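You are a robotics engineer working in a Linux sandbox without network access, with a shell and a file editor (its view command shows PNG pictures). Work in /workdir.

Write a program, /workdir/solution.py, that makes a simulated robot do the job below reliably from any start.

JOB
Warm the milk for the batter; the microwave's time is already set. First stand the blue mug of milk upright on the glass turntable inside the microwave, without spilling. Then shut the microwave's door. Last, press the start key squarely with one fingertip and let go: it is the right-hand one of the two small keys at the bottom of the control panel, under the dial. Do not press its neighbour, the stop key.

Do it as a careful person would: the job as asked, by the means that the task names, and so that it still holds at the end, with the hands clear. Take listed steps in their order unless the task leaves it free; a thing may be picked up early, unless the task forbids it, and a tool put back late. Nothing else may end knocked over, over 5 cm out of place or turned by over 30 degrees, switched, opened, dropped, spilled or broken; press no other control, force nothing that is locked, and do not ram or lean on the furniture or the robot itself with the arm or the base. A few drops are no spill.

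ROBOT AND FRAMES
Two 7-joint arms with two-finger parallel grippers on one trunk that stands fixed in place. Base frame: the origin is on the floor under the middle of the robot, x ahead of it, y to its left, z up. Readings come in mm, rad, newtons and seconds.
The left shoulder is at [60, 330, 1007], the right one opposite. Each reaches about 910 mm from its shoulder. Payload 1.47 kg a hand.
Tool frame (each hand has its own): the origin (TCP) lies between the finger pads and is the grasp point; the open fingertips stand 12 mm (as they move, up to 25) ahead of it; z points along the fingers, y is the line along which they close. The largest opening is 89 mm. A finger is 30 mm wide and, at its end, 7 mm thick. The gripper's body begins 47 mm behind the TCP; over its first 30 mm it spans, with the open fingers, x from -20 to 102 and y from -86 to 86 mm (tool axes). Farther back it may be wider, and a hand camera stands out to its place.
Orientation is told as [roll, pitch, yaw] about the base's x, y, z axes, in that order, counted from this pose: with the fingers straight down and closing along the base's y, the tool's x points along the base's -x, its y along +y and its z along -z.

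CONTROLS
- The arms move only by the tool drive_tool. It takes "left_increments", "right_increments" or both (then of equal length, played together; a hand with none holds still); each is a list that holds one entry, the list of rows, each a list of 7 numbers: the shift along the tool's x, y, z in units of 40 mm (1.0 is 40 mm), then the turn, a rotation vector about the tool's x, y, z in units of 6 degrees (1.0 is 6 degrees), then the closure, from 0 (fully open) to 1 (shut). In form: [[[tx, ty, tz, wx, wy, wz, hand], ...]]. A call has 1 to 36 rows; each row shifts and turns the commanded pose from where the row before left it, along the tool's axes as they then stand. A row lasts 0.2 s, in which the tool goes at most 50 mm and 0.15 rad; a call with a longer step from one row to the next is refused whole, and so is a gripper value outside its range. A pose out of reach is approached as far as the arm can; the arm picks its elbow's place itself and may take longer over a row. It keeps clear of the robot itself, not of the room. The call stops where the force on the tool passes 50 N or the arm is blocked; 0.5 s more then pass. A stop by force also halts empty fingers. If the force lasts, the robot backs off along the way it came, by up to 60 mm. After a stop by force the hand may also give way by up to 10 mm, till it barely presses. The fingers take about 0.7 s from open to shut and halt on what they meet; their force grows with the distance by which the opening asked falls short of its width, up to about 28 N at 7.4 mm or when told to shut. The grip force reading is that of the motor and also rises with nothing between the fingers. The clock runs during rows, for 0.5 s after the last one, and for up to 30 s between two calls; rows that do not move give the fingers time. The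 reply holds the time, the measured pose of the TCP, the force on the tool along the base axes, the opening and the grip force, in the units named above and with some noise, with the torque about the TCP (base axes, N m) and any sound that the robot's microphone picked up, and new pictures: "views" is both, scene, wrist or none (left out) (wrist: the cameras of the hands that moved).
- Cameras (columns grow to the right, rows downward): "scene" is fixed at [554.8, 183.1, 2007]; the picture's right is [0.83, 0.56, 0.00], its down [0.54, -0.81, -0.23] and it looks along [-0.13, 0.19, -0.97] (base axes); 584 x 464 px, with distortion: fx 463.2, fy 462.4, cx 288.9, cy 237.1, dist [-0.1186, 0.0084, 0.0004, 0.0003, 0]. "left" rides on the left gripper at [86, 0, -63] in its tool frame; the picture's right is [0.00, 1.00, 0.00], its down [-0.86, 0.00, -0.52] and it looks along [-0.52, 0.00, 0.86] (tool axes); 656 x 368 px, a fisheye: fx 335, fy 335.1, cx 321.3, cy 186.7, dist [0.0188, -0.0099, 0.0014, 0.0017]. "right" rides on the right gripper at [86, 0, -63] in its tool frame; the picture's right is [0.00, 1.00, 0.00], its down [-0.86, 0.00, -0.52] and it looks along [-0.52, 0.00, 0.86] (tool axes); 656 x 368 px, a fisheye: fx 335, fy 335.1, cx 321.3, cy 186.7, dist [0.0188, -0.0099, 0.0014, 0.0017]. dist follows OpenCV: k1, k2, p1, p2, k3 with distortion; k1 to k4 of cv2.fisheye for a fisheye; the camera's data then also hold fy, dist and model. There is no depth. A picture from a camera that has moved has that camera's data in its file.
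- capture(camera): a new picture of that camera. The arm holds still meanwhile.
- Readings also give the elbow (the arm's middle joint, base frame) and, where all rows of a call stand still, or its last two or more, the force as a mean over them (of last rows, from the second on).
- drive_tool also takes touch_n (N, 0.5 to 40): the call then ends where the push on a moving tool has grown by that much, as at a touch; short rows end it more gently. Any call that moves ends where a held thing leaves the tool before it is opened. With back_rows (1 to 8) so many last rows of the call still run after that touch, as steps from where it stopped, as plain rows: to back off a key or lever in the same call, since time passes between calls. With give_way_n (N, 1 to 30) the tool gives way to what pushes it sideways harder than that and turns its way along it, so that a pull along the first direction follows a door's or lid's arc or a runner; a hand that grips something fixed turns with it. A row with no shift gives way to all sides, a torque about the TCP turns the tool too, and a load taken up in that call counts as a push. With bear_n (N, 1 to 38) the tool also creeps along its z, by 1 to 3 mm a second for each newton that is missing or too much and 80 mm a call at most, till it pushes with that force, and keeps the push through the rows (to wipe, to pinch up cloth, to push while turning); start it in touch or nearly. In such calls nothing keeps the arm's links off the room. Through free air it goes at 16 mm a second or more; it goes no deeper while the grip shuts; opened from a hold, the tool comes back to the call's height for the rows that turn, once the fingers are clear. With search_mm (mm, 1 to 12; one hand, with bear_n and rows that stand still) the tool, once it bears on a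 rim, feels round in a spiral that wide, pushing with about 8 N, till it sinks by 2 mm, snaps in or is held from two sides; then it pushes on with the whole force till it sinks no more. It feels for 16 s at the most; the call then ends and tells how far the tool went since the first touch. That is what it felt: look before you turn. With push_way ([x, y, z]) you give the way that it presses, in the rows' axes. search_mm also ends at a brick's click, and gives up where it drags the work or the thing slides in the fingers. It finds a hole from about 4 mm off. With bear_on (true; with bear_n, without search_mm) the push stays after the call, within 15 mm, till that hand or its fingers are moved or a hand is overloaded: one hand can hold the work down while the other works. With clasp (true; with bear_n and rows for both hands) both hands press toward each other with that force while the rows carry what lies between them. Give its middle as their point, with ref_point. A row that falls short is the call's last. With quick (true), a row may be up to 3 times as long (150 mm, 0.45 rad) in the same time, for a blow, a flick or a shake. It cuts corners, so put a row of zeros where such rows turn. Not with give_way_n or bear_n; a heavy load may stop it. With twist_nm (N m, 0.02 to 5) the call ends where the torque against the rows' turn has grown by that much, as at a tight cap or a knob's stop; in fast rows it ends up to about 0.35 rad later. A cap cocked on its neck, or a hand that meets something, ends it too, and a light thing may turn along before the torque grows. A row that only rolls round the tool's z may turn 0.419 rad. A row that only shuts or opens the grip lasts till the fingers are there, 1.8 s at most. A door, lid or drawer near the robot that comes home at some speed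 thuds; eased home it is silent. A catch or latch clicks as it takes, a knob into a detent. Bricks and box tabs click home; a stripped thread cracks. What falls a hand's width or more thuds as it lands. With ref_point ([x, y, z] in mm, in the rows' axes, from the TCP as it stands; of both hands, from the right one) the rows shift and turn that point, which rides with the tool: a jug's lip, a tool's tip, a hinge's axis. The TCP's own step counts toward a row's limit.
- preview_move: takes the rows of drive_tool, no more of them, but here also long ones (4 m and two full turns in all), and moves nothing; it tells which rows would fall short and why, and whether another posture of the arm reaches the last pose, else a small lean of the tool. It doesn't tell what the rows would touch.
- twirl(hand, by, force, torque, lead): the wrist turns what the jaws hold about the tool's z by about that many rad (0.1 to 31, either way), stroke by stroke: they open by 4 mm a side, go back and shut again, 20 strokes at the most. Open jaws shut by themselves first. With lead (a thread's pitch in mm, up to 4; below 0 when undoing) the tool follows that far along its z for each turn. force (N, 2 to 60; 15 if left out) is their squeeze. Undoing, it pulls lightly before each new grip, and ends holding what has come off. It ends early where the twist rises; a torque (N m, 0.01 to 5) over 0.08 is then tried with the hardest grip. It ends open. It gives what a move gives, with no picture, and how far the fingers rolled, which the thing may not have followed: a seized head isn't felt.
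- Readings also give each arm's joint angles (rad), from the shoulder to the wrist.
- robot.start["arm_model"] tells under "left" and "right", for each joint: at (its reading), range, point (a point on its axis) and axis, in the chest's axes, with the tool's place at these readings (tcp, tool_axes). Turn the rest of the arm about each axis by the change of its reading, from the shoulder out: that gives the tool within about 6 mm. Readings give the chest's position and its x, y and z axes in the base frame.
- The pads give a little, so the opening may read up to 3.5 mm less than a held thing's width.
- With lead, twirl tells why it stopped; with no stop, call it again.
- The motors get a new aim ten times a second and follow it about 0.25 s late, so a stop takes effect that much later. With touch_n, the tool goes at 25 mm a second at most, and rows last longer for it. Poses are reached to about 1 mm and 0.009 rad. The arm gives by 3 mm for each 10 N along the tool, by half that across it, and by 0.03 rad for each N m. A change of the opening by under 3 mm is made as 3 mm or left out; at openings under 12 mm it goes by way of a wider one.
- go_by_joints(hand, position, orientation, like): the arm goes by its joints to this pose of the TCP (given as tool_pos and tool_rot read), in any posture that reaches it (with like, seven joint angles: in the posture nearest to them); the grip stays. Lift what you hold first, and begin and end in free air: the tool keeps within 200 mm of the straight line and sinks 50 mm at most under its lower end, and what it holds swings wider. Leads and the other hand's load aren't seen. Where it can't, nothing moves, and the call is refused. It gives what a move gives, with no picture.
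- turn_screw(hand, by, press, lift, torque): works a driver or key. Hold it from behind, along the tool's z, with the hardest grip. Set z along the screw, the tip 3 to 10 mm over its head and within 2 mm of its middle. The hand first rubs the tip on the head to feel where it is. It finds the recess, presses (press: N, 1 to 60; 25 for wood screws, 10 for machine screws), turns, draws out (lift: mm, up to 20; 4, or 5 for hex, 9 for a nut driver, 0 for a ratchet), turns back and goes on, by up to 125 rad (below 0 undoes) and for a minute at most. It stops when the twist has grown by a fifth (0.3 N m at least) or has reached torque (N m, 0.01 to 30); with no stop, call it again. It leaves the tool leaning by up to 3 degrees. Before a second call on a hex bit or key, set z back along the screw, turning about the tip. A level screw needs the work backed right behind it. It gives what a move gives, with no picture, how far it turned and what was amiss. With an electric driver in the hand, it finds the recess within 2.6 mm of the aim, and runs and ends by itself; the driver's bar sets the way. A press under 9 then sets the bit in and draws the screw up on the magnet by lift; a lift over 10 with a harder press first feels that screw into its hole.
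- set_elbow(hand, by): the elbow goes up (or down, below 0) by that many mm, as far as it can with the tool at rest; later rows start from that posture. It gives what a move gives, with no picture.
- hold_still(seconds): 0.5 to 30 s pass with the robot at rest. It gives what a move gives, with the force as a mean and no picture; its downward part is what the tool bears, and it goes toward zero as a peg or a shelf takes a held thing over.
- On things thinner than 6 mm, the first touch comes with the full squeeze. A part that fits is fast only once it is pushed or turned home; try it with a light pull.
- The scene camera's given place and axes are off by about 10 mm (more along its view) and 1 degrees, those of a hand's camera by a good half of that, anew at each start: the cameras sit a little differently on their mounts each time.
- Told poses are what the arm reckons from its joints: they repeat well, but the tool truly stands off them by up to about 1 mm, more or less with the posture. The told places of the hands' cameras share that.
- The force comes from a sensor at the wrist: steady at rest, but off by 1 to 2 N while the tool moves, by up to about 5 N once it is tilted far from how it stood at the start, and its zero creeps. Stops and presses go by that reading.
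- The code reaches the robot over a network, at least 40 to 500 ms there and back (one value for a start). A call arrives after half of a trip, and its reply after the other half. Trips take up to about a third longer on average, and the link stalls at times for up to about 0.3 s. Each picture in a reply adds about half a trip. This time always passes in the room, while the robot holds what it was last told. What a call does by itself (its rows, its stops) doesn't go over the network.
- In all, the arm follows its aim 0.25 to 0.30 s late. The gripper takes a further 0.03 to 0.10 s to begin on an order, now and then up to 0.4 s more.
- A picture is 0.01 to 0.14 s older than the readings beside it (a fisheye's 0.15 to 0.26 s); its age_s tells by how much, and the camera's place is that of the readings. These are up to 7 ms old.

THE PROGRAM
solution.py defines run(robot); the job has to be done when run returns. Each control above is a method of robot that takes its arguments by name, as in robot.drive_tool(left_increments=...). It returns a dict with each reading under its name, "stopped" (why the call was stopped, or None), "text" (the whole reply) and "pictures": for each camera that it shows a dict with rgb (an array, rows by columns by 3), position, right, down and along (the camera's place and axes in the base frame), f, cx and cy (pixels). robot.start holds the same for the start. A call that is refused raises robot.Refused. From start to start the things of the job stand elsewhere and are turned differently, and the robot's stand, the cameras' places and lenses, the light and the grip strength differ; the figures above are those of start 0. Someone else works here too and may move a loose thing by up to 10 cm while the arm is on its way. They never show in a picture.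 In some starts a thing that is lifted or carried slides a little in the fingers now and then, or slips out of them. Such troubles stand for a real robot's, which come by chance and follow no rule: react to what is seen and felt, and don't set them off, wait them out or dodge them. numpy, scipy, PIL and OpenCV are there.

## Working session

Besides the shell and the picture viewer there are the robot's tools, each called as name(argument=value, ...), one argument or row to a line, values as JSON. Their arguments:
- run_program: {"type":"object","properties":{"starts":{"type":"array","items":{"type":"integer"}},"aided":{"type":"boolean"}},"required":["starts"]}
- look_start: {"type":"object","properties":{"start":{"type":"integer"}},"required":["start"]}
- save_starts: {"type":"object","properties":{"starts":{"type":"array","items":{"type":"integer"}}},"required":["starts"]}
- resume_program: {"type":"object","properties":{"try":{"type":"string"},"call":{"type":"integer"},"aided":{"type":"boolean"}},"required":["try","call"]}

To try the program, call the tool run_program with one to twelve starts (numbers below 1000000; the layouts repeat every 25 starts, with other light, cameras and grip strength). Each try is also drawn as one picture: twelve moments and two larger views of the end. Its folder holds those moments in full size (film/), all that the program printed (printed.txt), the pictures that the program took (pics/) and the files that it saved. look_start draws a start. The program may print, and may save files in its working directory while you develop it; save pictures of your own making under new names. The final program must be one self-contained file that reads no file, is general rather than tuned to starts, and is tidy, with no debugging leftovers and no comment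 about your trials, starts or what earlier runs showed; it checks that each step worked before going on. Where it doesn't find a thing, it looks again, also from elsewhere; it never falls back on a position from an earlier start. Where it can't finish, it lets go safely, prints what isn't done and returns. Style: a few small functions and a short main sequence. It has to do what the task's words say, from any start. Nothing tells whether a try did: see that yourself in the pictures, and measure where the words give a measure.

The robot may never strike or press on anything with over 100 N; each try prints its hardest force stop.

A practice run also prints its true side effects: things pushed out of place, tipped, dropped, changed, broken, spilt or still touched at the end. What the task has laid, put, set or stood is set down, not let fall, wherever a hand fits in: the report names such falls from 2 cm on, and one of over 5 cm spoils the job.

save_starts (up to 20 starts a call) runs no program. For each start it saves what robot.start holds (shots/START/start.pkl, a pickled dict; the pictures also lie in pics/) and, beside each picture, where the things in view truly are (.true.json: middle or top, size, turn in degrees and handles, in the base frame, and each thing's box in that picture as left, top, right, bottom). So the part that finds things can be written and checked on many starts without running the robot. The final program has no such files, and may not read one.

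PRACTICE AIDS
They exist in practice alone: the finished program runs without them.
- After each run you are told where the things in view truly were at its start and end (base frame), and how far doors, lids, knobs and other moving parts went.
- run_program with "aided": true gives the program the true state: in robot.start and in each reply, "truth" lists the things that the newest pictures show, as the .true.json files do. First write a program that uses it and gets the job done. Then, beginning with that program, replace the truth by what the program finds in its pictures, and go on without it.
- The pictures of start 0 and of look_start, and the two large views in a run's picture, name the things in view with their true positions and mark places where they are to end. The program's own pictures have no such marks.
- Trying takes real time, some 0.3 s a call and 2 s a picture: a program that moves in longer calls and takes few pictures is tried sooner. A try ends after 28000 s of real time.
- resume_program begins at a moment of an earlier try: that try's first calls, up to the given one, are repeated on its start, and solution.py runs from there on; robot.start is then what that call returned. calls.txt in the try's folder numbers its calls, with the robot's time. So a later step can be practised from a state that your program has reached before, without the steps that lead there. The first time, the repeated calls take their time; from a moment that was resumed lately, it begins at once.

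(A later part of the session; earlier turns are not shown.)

run_program(
  starts=[8000,8001,8002,8003,8004,8005,8006,8007,8008,8009,8010,8011],
)

```text
start 8000: the program ran to its end; ended at 313 s after 129 calls; force stops 0; side effects: none; picture: runs/047_start8000/film.png
truly, at the start (base frame, mm): mug middle [802.0, 262.0, 957.0], turned -21.0 degrees; microwave plate top [609.0, 787.0, 962.0], turned -43.0 degrees; microwave door middle [194.0, 652.0, 1061.0], turned to 100.0 degrees (shut 0.0, open 100.0); microwave start button middle [665.0, 467.0, 959.0], slid to -0.0 (shut 0.0, open 2.0); microwave stop button middle [633.0, 497.0, 959.0], slid to -0.0 (shut 0.0, open 2.0); microwave time dial middle [643.0, 475.0, 1067.0], turned to 30.0 degrees (shut 0.0, open 330.0)
truly, at the end (base frame, mm): mug middle [625.0, 797.0, 1009.0], turned 57.0 degrees; microwave door middle [481.0, 660.0, 1061.0], turned to -0.0 degrees (shut 0.0, open 100.0); microwave stop button middle [633.0, 497.0, 959.0], slid to -0.0 (shut 0.0, open 2.0); microwave time dial middle [643.0, 475.0, 1067.0], turned to 30.0 degrees (shut 0.0, open 330.0); stand mixer beater middle [944.0, 371.0, 1036.0], turned to -0.0 degrees (shut 0.0, open 180.0); mixer bowl middle [957.0, 359.0, 1026.0], turned -43.0 degrees; stand mixer head middle [998.0, 431.0, 1196.0], turned to -0.0 degrees (shut 0.0, open 50.0)
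truly, parts that move: microwave door turns from 0 (shut) to 100 (open) degrees: 100 at the start, -0 to 100 on the way, -0 at the end; microwave start button slides from 0 (shut) to 2 (open) mm: -0 at the start, -0 to 2 on the way, -0 at the end; microwave stop button slides from 0 (shut) to 2 (open) mm: -0 at the start, -0 to -0 on the way, -0 at the end; microwave time dial turns from 0 (shut) to 330 (open) degrees: 30 at the start, 30 to 30 on the way, 30 at the end; stand mixer beater turns from 0 (shut) to 180 (open) degrees: -0 at the start, -0 to -0 on the way, -0 at the end; stand mixer head turns from 0 (shut) to 50 (open) degrees: -0 at the start, -0 to -0 on the way, -0 at the end; top kitchen unit drawer slides from 0 (shut) to 475 (open) mm: 0 at the start, 0 to 0 on the way, 0 at the end; second kitchen unit drawer slides from 0 (shut) to 475 (open) mm: 0 at the start, 0 to 0 on the way, 0 at the end

start 8001: the program ran to its end; ended at 445 s after 169 calls; force stops 0; side effects: none; picture: runs/047_start8001/film.png
truly, at the start (base frame, mm): mug middle [223.0, -683.0, 957.0], turned 20.0 degrees; microwave plate top [708.0, -636.0, 962.0], turned -142.0 degrees; microwave door middle [639.0, -204.0, 1061.0], turned to 100.0 degrees (shut 0.0, open 100.0); microwave start button middle [383.0, -641.0, 959.0], slid to -0.0 (shut 0.0, open 2.0); microwave stop button middle [418.0, -614.0, 959.0], slid to -0.0 (shut 0.0, open 2.0); microwave time dial middle [395.0, -621.0, 1067.0], turned to 30.0 degrees (shut 0.0, open 330.0)
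truly, at the end (base frame, mm): mug middle [700.0, -626.0, 1009.0], turned 150.0 degrees; microwave plate top [708.0, -636.0, 962.0], turned -8.0 degrees; microwave door middle [603.0, -489.0, 1061.0], turned to -0.0 degrees (shut 0.0, open 100.0); microwave start button middle [383.0, -641.0, 959.0], slid to -0.0 (shut 0.0, open 2.0); microwave stop button middle [418.0, -614.0, 959.0], slid to -0.0 (shut 0.0, open 2.0); microwave time dial middle [395.0, -621.0, 1067.0], turned to 30.0 degrees (shut 0.0, open 330.0); microwave turntable middle [708.0, -636.0, 958.0], turned to 493.4 degrees (shut 0.0, open 90.0); stand mixer beater middle [245.0, -901.0, 1036.0], turned to -0.0 degrees (shut 0.0, open 180.0); mixer bowl middle [231.0, -913.0, 1026.0], turned -142.0 degrees
truly, parts that move: microwave door turns from 0 (shut) to 100 (open) degrees: 100 at the start, -0 to 100 on the way, -0 at the end; microwave start button slides from 0 (shut) to 2 (open) mm: -0 at the start, -0 to 2 on the way, -0 at the end; microwave stop button slides from 0 (shut) to 2 (open) mm: -0 at the start, -0 to -0 on the way, -0 at the end; microwave time dial turns from 0 (shut) to 330 (open) degrees: 30 at the start, 30 to 30 on the way, 30 at the end; stand mixer beater turns from 0 (shut) to 180 (open) degrees: -0 at the start, -0 to -0 on the way, -0 at the end; stand mixer head turns from 0 (shut) to 50 (open) degrees: -0 at the start, -0 to -0 on the way, -0 at the end; top kitchen unit drawer slides from 0 (shut) to 475 (open) mm: 0 at the start, 0 to 0 on the way, 0 at the end; second kitchen unit drawer slides from 0 (shut) to 475 (open) mm: 0 at the start, 0 to 0 on the way, 0 at the end

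start 8002: the program ran to its end; ended at 350 s after 140 calls; force stops 0; side effects: none; picture: runs/047_start8002/film.png
truly, at the start (base frame, mm): mug middle [638.0, 106.0, 957.0], turned -170.0 degrees; microwave plate top [869.0, 304.0, 962.0], turned -83.0 degrees; microwave door middle [465.0, 471.0, 1061.0], turned to 100.0 degrees (shut 0.0, open 100.0); microwave start button middle [704.0, 24.0, 959.0], slid to -0.0 (shut 0.0, open 2.0); microwave stop button middle [699.0, 68.0, 959.0], slid to -0.0 (shut 0.0, open 2.0); microwave time dial middle [693.0, 45.0, 1067.0], turned to 30.0 degrees (shut 0.0, open 330.0)
truly, at the end (base frame, mm): mug middle [891.0, 308.0, 1009.0], turned 17.0 degrees; microwave door middle [689.0, 291.0, 1061.0], turned to -0.0 degrees (shut 0.0, open 100.0); microwave start button middle [704.0, 24.0, 959.0], slid to -0.0 (shut 0.0, open 2.0); microwave stop button middle [699.0, 68.0, 959.0], slid to -0.0 (shut 0.0, open 2.0); microwave time dial middle [693.0, 45.0, 1067.0], turned to 30.0 degrees (shut 0.0, open 330.0); microwave turntable middle [869.0, 304.0, 958.0], turned to 412.8 degrees (shut 0.0, open 90.0)
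truly, parts that move: microwave door turns from 0 (shut) to 100 (open) degrees: 100 at the start, -0 to 100 on the way, -0 at the end; microwave start button slides from 0 (shut) to 2 (open) mm: -0 at the start, -0 to 2 on the way, -0 at the end; microwave stop button slides from 0 (shut) to 2 (open) mm: -0 at the start, -0 to -0 on the way, -0 at the end; microwave time dial turns from 0 (shut) to 330 (open) degrees: 30 at the start, 30 to 30 on the way, 30 at the end; microwave turntable turns from 0 (shut) to 90 (open) degrees: 0 at the start, 0 to 412.8 on the way, 412.8 at the end; stand mixer beater turns from 0 (shut) to 180 (open) degrees: -0 at the start, -0 to -0 on the way, -0 at the end; stand mixer head turns from 0 (shut) to 50 (open) degrees: -0 at the start, -0 to -0 on the way, -0 at the end; top kitchen unit drawer slides from 0 (shut) to 475 (open) mm: 0 at the start, 0 to 0 on the way, 0 at the end

start 8003: the program ran to its end; ended at 375 s after 162 calls; force stops 0; side effects: none; picture: runs/047_start8003/film.png
truly, at the start (base frame, mm): mug middle [726.0, -357.0, 957.0], turned -72.0 degrees; microwave plate top [951.0, 144.0, 962.0], turned -86.0 degrees; microwave door middle [557.0, 332.0, 1061.0], turned to 100.0 degrees (shut 0.0, open 100.0); microwave start button middle [772.0, -126.0, 959.0], slid to -0.0 (shut 0.0, open 2.0); microwave stop button middle [769.0, -82.0, 959.0], slid to -0.0 (shut 0.0, open 2.0)
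truly, at the end (base frame, mm): mug middle [934.0, 148.0, 1009.0], turned 87.0 degrees; microwave door middle [771.0, 141.0, 1061.0], turned to -0.0 degrees (shut 0.0, open 100.0); microwave start button middle [772.0, -126.0, 959.0], slid to -0.0 (shut 0.0, open 2.0); microwave stop button middle [769.0, -82.0, 959.0], slid to -0.0 (shut 0.0, open 2.0); microwave time dial middle [761.0, -105.0, 1067.0], turned to 30.0 degrees (shut 0.0, open 330.0); stand mixer beater middle [908.0, -387.0, 1036.0], turned to -0.0 degrees (shut 0.0, open 180.0); mixer bowl middle [909.0, -406.0, 1026.0], turned -86.0 degrees; stand mixer head middle [989.0, -382.0, 1196.0], turned to -0.0 degrees (shut 0.0, open 50.0)
truly, parts that move: microwave door turns from 0 (shut) to 100 (open) degrees: 100 at the start, -0 to 100 on the way, -0 at the end; microwave start button slides from 0 (shut) to 2 (open) mm: -0 at the start, -0 to 1.2 on the way, -0 at the end; microwave stop button slides from 0 (shut) to 2 (open) mm: -0 at the start, -0 to -0 on the way, -0 at the end; microwave time dial turns from 0 (shut) to 330 (open) degrees: 30 at the start, 30 to 30 on the way, 30 at the end; stand mixer beater turns from 0 (shut) to 180 (open) degrees: -0 at the start, -0 to -0 on the way, -0 at the end; stand mixer head turns from 0 (shut) to 50 (open) degrees: -0 at the start, -0 to -0 on the way, -0 at the end; top kitchen unit drawer slides from 0 (shut) to 475 (open) mm: 0 at the start, 0 to 0 on the way, 0 at the end; second kitchen unit drawer slides from 0 (shut) to 475 (open) mm: 0 at the start, 0 to 0 on the way, 0 at the end

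start 8004: the program ran to its end; ended at 149 s after 72 calls; force stops 0; side effects: none; picture: runs/047_start8004/film.png
truly, at the start (base frame, mm): mug middle [366.0, 65.0, 957.0], turned -42.0 degrees; microwave plate top [647.0, 192.0, 962.0], turned -91.0 degrees; microwave door middle [270.0, 413.0, 1061.0], turned to 100.0 degrees (shut 0.0, open 100.0); microwave start button middle [446.0, -62.0, 959.0], slid to -0.0 (shut 0.0, open 2.0); microwave stop button middle [446.0, -18.0, 959.0], slid to -0.0 (shut 0.0, open 2.0); microwave time dial middle [437.0, -40.0, 1067.0], turned to 30.0 degrees (shut 0.0, open 330.0)
truly, at the end (base frame, mm): mug middle [658.0, 192.0, 1009.0], turned -43.0 degrees; microwave plate top [647.0, 192.0, 962.0], turned -91.0 degrees; microwave door middle [270.0, 413.0, 1061.0], turned to 100.0 degrees (shut 0.0, open 100.0); microwave start button middle [446.0, -62.0, 959.0], slid to -0.0 (shut 0.0, open 2.0); microwave stop button middle [446.0, -18.0, 959.0], slid to -0.0 (shut 0.0, open 2.0); microwave time dial middle [437.0, -40.0, 1067.0], turned to 30.0 degrees (shut 0.0, open 330.0); microwave turntable middle [647.0, 192.0, 958.0], turned to -0.0 degrees (shut 0.0, open 90.0)
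truly, parts that move: microwave door turns from 0 (shut) to 100 (open) degrees: 100 at the start, 100 to 100 on the way, 100 at the end; microwave start button slides from 0 (shut) to 2 (open) mm: -0 at the start, -0 to -0 on the way, -0 at the end; microwave stop button slides from 0 (shut) to 2 (open) mm: -0 at the start, -0 to -0 on the way, -0 at the end; microwave time dial turns from 0 (shut) to 330 (open) degrees: 30 at the start, 30 to 30 on the way, 30 at the end; stand mixer head turns from 0 (shut) to 50 (open) degrees: -0 at the start, -0 to -0 on the way, -0 at the end; stand mixer beater turns from 0 (shut) to 180 (open) degrees: -0 at the start, -0 to -0 on the way, -0 at the end; microwave turntable turns from 0 (shut) to 90 (open) degrees: 0 at the start, 0 to 0 on the way, -0 at the end; top kitchen unit drawer slides from 0 (shut) to 475 (open) mm: 0 at the start, 0 to 0 on the way, 0 at the end
Not done: shutting the door, pressing the start key; the robot's shoulder stands in the door's swing.

start 8005: the program ran to its end; ended at 439 s after 179 calls; force stops 0; side effects: none; picture: runs/047_start8005/film.png
truly, at the start (base frame, mm): mug middle [259.0, -761.0, 957.0], turned 66.0 degrees; microwave plate top [818.0, -545.0, 962.0], turned -134.0 degrees; microwave door middle [690.0, -127.0, 1061.0], turned to 100.0 degrees (shut 0.0, open 100.0); microwave start button middle [497.0, -595.0, 959.0], slid to -0.0 (shut 0.0, open 2.0); microwave stop button middle [528.0, -563.0, 959.0], slid to -0.0 (shut 0.0, open 2.0)
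truly, at the end (base frame, mm): mug middle [806.0, -541.0, 1009.0], turned 85.0 degrees; microwave plate top [818.0, -545.0, 962.0], turned -61.0 degrees; microwave door middle [693.0, -414.0, 1061.0], turned to -0.0 degrees (shut 0.0, open 100.0); microwave start button middle [497.0, -595.0, 959.0], slid to -0.0 (shut 0.0, open 2.0); microwave stop button middle [528.0, -563.0, 959.0], slid to -0.0 (shut 0.0, open 2.0); microwave time dial middle [506.0, -573.0, 1067.0], turned to 30.0 degrees (shut 0.0, open 330.0); microwave turntable middle [818.0, -545.0, 958.0], turned to 432.8 degrees (shut 0.0, open 90.0)
truly, parts that move: microwave door turns from 0 (shut) to 100 (open) degrees: 100 at the start, -0 to 100 on the way, -0 at the end; microwave start button slides from 0 (shut) to 2 (open) mm: -0 at the start, -0 to 1.7 on the way, -0 at the end; microwave stop button slides from 0 (shut) to 2 (open) mm: -0 at the start, -0 to -0 on the way, -0 at the end; stand mixer head turns from 0 (shut) to 50 (open) degrees: -0 at the start, -0 to -0 on the way, -0 at the end; microwave time dial turns from 0 (shut) to 330 (open) degrees: 30 at the start, 30 to 30 on the way, 30 at the end; stand mixer beater turns from 0 (shut) to 180 (open) degrees: -0 at the start, -0 to -0 on the way, -0 at the end; stand mixer speed dial turns from 0 (shut) to 120 (open) degrees: 0 at the start, 0 to 0 on the way, 0 at the end; top kitchen unit drawer slides from 0 (shut) to 475 (open) mm: 0 at the start, 0 to 0 on the way, 0 at the end

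start 8006: the program ran to its end; ended at 318 s after 137 calls; force stops 0; side effects: none; picture: runs/047_start8006/film.png
truly, at the start (base frame, mm): mug middle [219.0, -792.0, 957.0], turned -138.0 degrees; microwave plate top [784.0, -607.0, 962.0], turned -138.0 degrees; microwave door middle [687.0, -180.0, 1061.0], turned to 100.0 degrees (shut 0.0, open 100.0); microwave start button middle [461.0, -634.0, 959.0], slid to -0.0 (shut 0.0, open 2.0); microwave stop button middle [493.0, -604.0, 959.0], slid to -0.0 (shut 0.0, open 2.0); microwave time dial middle [471.0, -612.0, 1067.0], turned to 30.0 degrees (shut 0.0, open 330.0)
truly, at the end (base frame, mm): mug middle [779.0, -634.0, 1009.0], turned -60.0 degrees; microwave plate top [784.0, -607.0, 962.0], turned -111.0 degrees; microwave door middle [669.0, -467.0, 1061.0], turned to -0.0 degrees (shut 0.0, open 100.0); microwave start button middle [461.0, -634.0, 959.0], slid to -0.0 (shut 0.0, open 2.0); microwave stop button middle [493.0, -604.0, 959.0], slid to -0.0 (shut 0.0, open 2.0); microwave time dial middle [471.0, -612.0, 1067.0], turned to 30.0 degrees (shut 0.0, open 330.0); stand mixer beater middle [340.0, -902.0, 1036.0], turned to -0.0 degrees (shut 0.0, open 180.0); mixer bowl middle [327.0, -915.0, 1026.0], turned -138.0 degrees; stand mixer head middle [395.0, -962.0, 1196.0], turned to -0.0 degrees (shut 0.0, open 50.0); microwave turntable middle [784.0, -607.0, 958.0], turned to 386.8 degrees (shut 0.0, open 90.0)
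truly, parts that move: microwave door turns from 0 (shut) to 100 (open) degrees: 100 at the start, -0 to 100 on the way, -0 at the end; microwave start button slides from 0 (shut) to 2 (open) mm: -0 at the start, -0 to 1.7 on the way, -0 at the end; microwave stop button slides from 0 (shut) to 2 (open) mm: -0 at the start, -0 to -0 on the way, -0 at the end; microwave time dial turns from 0 (shut) to 330 (open) degrees: 30 at the start, 30 to 30 on the way, 30 at the end; stand mixer head turns from 0 (shut) to 50 (open) degrees: -0 at the start, -0 to -0 on the way, -0 at the end; stand mixer beater turns from 0 (shut) to 180 (open) degrees: -0 at the start, -0 to -0 on the way, -0 at the end; top kitchen unit drawer slides from 0 (shut) to 475 (open) mm: 0 at the start, 0 to 0 on the way, 0 at the end; second kitchen unit drawer slides from 0 (shut) to 475 (open) mm: 0 at the start, 0 to 0 on the way, 0 at the end

start 8007: the program ran to its end; ended at 397 s after 170 calls; force stops 0; side effects: none; picture: runs/047_start8007/film.png
truly, at the start (base frame, mm): mug middle [701.0, -237.0, 957.0], turned 167.0 degrees; microwave plate top [956.0, 196.0, 962.0], turned -87.0 degrees; microwave door middle [563.0, 388.0, 1061.0], turned to 100.0 degrees (shut 0.0, open 100.0); microwave start button middle [775.0, -73.0, 959.0], slid to -0.0 (shut 0.0, open 2.0); microwave stop button middle [772.0, -29.0, 959.0], slid to -0.0 (shut 0.0, open 2.0)
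truly, at the end (base frame, mm): mug middle [948.0, 190.0, 1009.0], turned -17.0 degrees; microwave door middle [775.0, 194.0, 1061.0], turned to -0.0 degrees (shut 0.0, open 100.0); microwave start button middle [775.0, -73.0, 959.0], slid to -0.0 (shut 0.0, open 2.0); microwave stop button middle [772.0, -29.0, 959.0], slid to -0.0 (shut 0.0, open 2.0); microwave time dial middle [764.0, -51.0, 1067.0], turned to 30.0 degrees (shut 0.0, open 330.0); microwave turntable middle [956.0, 196.0, 958.0], turned to 393.0 degrees (shut 0.0, open 90.0)
truly, parts that move: microwave door turns from 0 (shut) to 100 (open) degrees: 100 at the start, -0 to 100 on the way, -0 at the end; microwave start button slides from 0 (shut) to 2 (open) mm: -0 at the start, -0 to 2 on the way, -0 at the end; microwave stop button slides from 0 (shut) to 2 (open) mm: -0 at the start, -0 to -0 on the way, -0 at the end; microwave time dial turns from 0 (shut) to 330 (open) degrees: 30 at the start, 30 to 30 on the way, 30 at the end; stand mixer beater turns from 0 (shut) to 180 (open) degrees: -0 at the start, -0 to -0 on the way, -0 at the end; stand mixer head turns from 0 (shut) to 50 (open) degrees: -0 at the start, -0 to -0 on the way, -0 at the end; top kitchen unit drawer slides from 0 (shut) to 475 (open) mm: 0 at the start, 0 to 0 on the way, 0 at the end; second kitchen unit drawer slides from 0 (shut) to 475 (open) mm: 0 at the start, 0 to 0 on the way, 0 at the end

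start 8008: the program ran to its end; ended at 311 s after 118 calls; force stops 0; side effects: none; picture: runs/047_start8008/film.png
truly, at the start (base frame, mm): mug middle [428.0, -541.0, 957.0], turned 48.0 degrees; microwave plate top [769.0, -631.0, 962.0], turned -138.0 degrees; microwave door middle [672.0, -205.0, 1061.0], turned to 100.0 degrees (shut 0.0, open 100.0); microwave start button middle [445.0, -658.0, 959.0], slid to -0.0 (shut 0.0, open 2.0); microwave stop button middle [478.0, -629.0, 959.0], slid to -0.0 (shut 0.0, open 2.0); microwave time dial middle [455.0, -637.0, 1067.0], turned to 30.0 degrees (shut 0.0, open 330.0)
truly, at the end (base frame, mm): mug middle [742.0, -629.0, 1009.0], turned 89.0 degrees; microwave plate top [769.0, -631.0, 962.0], turned -57.0 degrees; microwave door middle [654.0, -492.0, 1061.0], turned to -0.0 degrees (shut 0.0, open 100.0); microwave start button middle [445.0, -658.0, 959.0], slid to -0.0 (shut 0.0, open 2.0); microwave stop button middle [478.0, -629.0, 959.0], slid to -0.0 (shut 0.0, open 2.0); microwave time dial middle [455.0, -637.0, 1067.0], turned to 30.0 degrees (shut 0.0, open 330.0); stand mixer beater middle [325.0, -927.0, 1036.0], turned to -0.0 degrees (shut 0.0, open 180.0); mixer bowl middle [311.0, -939.0, 1026.0], turned -138.0 degrees; stand mixer head middle [379.0, -987.0, 1196.0], turned to -0.0 degrees (shut 0.0, open 50.0); microwave turntable middle [769.0, -631.0, 958.0], turned to 441.2 degrees (shut 0.0, open 90.0)
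truly, parts that move: microwave door turns from 0 (shut) to 100 (open) degrees: 100 at the start, -0 to 100 on the way, -0 at the end; microwave start button slides from 0 (shut) to 2 (open) mm: -0 at the start, -0 to 1.8 on the way, -0 at the end; microwave stop button slides from 0 (shut) to 2 (open) mm: -0 at the start, -0 to -0 on the way, -0 at the end; microwave time dial turns from 0 (shut) to 330 (open) degrees: 30 at the start, 30 to 30 on the way, 30 at the end; stand mixer head turns from 0 (shut) to 50 (open) degrees: -0 at the start, -0 to -0 on the way, -0 at the end; stand mixer beater turns from 0 (shut) to 180 (open) degrees: -0 at the start, -0 to -0 on the way, -0 at the end; top kitchen unit drawer slides from 0 (shut) to 475 (open) mm: 0 at the start, 0 to 0 on the way, 0 at the end; microwave turntable turns from 0 (shut) to 90 (open) degrees: 0 at the start, 0 to 441.2 on the way, 441.2 at the end

start 8009: the program ran to its end; ended at 486 s after 215 calls; force stops 0; side effects: none; picture: runs/047_start8009/film.png
truly, at the start (base frame, mm): mug middle [678.0, -393.0, 957.0], turned -14.0 degrees; microwave plate top [929.0, 151.0, 962.0], turned -89.0 degrees; microwave door middle [543.0, 357.0, 1061.0], turned to 100.0 degrees (shut 0.0, open 100.0); microwave start button middle [738.0, -111.0, 959.0], slid to -0.0 (shut 0.0, open 2.0); microwave stop button middle [737.0, -67.0, 959.0], slid to -0.0 (shut 0.0, open 2.0); microwave time dial middle [728.0, -89.0, 1067.0], turned to 30.0 degrees (shut 0.0, open 330.0)
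truly, at the end (base frame, mm): microwave door middle [748.0, 156.0, 1061.0], turned to -0.0 degrees (shut 0.0, open 100.0); microwave start button middle [738.0, -111.0, 959.0], slid to -0.0 (shut 0.0, open 2.0); microwave stop button middle [737.0, -67.0, 959.0], slid to -0.0 (shut 0.0, open 2.0); microwave time dial middle [728.0, -89.0, 1067.0], turned to 30.0 degrees (shut 0.0, open 330.0); stand mixer beater middle [862.0, -378.0, 1036.0], turned to -0.0 degrees (shut 0.0, open 180.0); mixer bowl middle [862.0, -396.0, 1026.0], turned -89.0 degrees; stand mixer head middle [943.0, -376.0, 1196.0], turned to -0.0 degrees (shut 0.0, open 50.0); microwave turntable middle [929.0, 151.0, 958.0], turned to 394.3 degrees (shut 0.0, open 90.0); stand mixer middle [932.0, -376.0, 1022.0], turned -89.0 degrees
truly, parts that move: microwave door turns from 0 (shut) to 100 (open) degrees: 100 at the start, -0 to 100 on the way, -0 at the end; microwave start button slides from 0 (shut) to 2 (open) mm: -0 at the start, -0 to 1.5 on the way, -0 at the end; microwave stop button slides from 0 (shut) to 2 (open) mm: -0 at the start, -0 to -0 on the way, -0 at the end; microwave time dial turns from 0 (shut) to 330 (open) degrees: 30 at the start, 30 to 30 on the way, 30 at the end; stand mixer beater turns from 0 (shut) to 180 (open) degrees: -0 at the start, -0 to -0 on the way, -0 at the end; stand mixer head turns from 0 (shut) to 50 (open) degrees: -0 at the start, -0 to -0 on the way, -0 at the end; top kitchen unit drawer slides from 0 (shut) to 475 (open) mm: 0 at the start, 0 to 0 on the way, 0 at the end; second kitchen unit drawer slides from 0 (shut) to 475 (open) mm: 0 at the start, 0 to 0 on the way, 0 at the end

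start 8010: the program ran to its end; ended at 370 s after 162 calls; force stops 0; side effects: none; picture: runs/047_start8010/film.png
truly, at the start (base frame, mm): mug middle [488.0, 177.0, 957.0], turned -173.0 degrees; microwave plate top [749.0, 305.0, 962.0], turned -84.0 degrees; microwave door middle [349.0, 480.0, 1061.0], turned to 100.0 degrees (shut 0.0, open 100.0); microwave start button middle [579.0, 28.0, 959.0], slid to -0.0 (shut 0.0, open 2.0); microwave stop button middle [575.0, 72.0, 959.0], slid to -0.0 (shut 0.0, open 2.0); microwave time dial middle [568.0, 49.0, 1067.0], turned to 30.0 degrees (shut 0.0, open 330.0)
truly, at the end (base frame, mm): mug middle [751.0, 322.0, 1009.0], turned 92.0 degrees; microwave door middle [569.0, 295.0, 1061.0], turned to -0.0 degrees (shut 0.0, open 100.0); microwave start button middle [579.0, 28.0, 959.0], slid to -0.0 (shut 0.0, open 2.0); microwave stop button middle [575.0, 72.0, 959.0], slid to -0.0 (shut 0.0, open 2.0); microwave time dial middle [568.0, 49.0, 1067.0], turned to 30.0 degrees (shut 0.0, open 330.0); microwave turntable middle [749.0, 305.0, 958.0], turned to 436.9 degrees (shut 0.0, open 90.0); stand mixer beater middle [724.0, -228.0, 1036.0], turned to -0.0 degrees (shut 0.0, open 180.0); mixer bowl middle [726.0, -246.0, 1026.0], turned -84.0 degrees
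truly, parts that move: microwave door turns from 0 (shut) to 100 (open) degrees: 100 at the start, -0 to 100 on the way, -0 at the end; microwave start button slides from 0 (shut) to 2 (open) mm: -0 at the start, -0 to 1.4 on the way, -0 at the end; microwave stop button slides from 0 (shut) to 2 (open) mm: -0 at the start, -0 to -0 on the way, -0 at the end; microwave time dial turns from 0 (shut) to 330 (open) degrees: 30 at the start, 30 to 30 on the way, 30 at the end; stand mixer head turns from 0 (shut) to 50 (open) degrees: -0 at the start, -0 to -0 on the way, -0 at the end; microwave turntable turns from 0 (shut) to 90 (open) degrees: 0 at the start, 0 to 436.9 on the way, 436.9 at the end; stand mixer beater turns from 0 (shut) to 180 (open) degrees: -0 at the start, -0 to -0 on the way, -0 at the end; top kitchen unit drawer slides from 0 (shut) to 475 (open) mm: 0 at the start, 0 to 0 on the way, 0 at the end

start 8011: the program ran to its end; ended at 326 s after 121 calls; force stops 0; side effects: none; picture: runs/047_start8011/film.png
truly, at the start (base frame, mm): mug middle [565.0, -11.0, 957.0], turned 91.0 degrees; microwave plate top [817.0, 148.0, 962.0], turned -93.0 degrees; microwave door middle [447.0, 381.0, 1061.0], turned to 100.0 degrees (shut 0.0, open 100.0); microwave start button middle [608.0, -100.0, 959.0], slid to -0.0 (shut 0.0, open 2.0); microwave time dial middle [600.0, -77.0, 1067.0], turned to 30.0 degrees (shut 0.0, open 330.0)
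truly, at the end (base frame, mm): mug middle [807.0, 152.0, 1009.0], turned 170.0 degrees; microwave plate top [817.0, 148.0, 962.0], turned 11.0 degrees; microwave door middle [637.0, 166.0, 1061.0], turned to -0.0 degrees (shut 0.0, open 100.0); microwave start button middle [608.0, -100.0, 959.0], slid to -0.0 (shut 0.0, open 2.0); microwave stop button middle [610.0, -56.0, 959.0], slid to -0.0 (shut 0.0, open 2.0); microwave time dial middle [600.0, -77.0, 1067.0], turned to 30.0 degrees (shut 0.0, open 330.0); microwave turntable middle [817.0, 148.0, 958.0], turned to 463.3 degrees (shut 0.0, open 90.0); stand mixer beater middle [712.0, -375.0, 1036.0], turned to -0.0 degrees (shut 0.0, open 180.0)
truly, parts that move: microwave door turns from 0 (shut) to 100 (open) degrees: 100 at the start, -0 to 100 on the way, -0 at the end; microwave start button slides from 0 (shut) to 2 (open) mm: -0 at the start, -0 to 1.8 on the way, -0 at the end; microwave time dial turns from 0 (shut) to 330 (open) degrees: 30 at the start, 30 to 30 on the way, 30 at the end; microwave turntable turns from 0 (shut) to 90 (open) degrees: 0 at the start, 0 to 463.3 on the way, 463.3 at the end; stand mixer beater turns from 0 (shut) to 180 (open) degrees: -0 at the start, -0 to -0 on the way, -0 at the end; stand mixer head turns from 0 (shut) to 50 (open) degrees: -0 at the start, -0 to -0 on the way, -0 at the end; top kitchen unit drawer slides from 0 (shut) to 475 (open) mm: 0 at the start, 0 to 0 on the way, 0 at the end; microwave stop button slides from 0 (shut) to 2 (open) mm: -0 at the start, -0 to -0 on the way, -0 at the end
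```

```bash
cd /workdir; cat dev/sheet.py; python3 dev/sheet.py runs/047_*; ls runs/047_start8009/pics | tr '\n' ' '
```

```text
import sys,glob,os,cv2,numpy as np
rows=[]
for run in sys.argv[1:]:
    f=sorted(glob.glob(run+'/pics/*.png')); sc=[i for i,x in enumerate(f) if 'scene' in x]
    k=sc[-1]
    while k-1 in sc: k-=1
    t=[]
    for x in (f[k-1],f[min(sc[-1]+2,len(f)-1)],f[-1]):
        im=cv2.resize(cv2.imread(x),(262,147)); cv2.putText(im,run[-4:]+' '+os.path.basename(x)[:-4],(4,14),0,.45,(0,255,255),1); t.append(im)
    rows.append(np.hstack(t))
    print(run[-4:],len(f),'pictures')
if len(rows)%2: rows.append(0*rows[0])
cv2.imwrite('dev/z.png',np.vstack([np.hstack(rows[i:i+2]) for i in range(0,len(rows),2)]))
8000 15 pictures
8001 19 pictures
8002 17 pictures
8003 17 pictures
8004 10 pictures
8005 19 pictures
8006 15 pictures
8007 17 pictures
8008 15 pictures
8009 19 pictures
8010 17 pictures
8011 15 pictures
000_left.json 000_left.png 000_right.json 000_right.png 000_scene.json 000_scene.png 020_scene.json 020_scene.png 030_left.json 030_left.png 051_right.json 051_right.png 063_right.json 063_right.png 088_right.json 088_right.png 113_left.json 113_left.png 152_left.json 152_left.png 168_left.json 168_left.png 180_left.json 180_left.png 184_left.json 184_left.png 194_left.json 194_left.png 209_scene.json 209_scene.png 231_scene.json 231_scene.png 246_left.json 246_left.png 249_left.json 249_left.png 256_left.json 256_left.png 
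```

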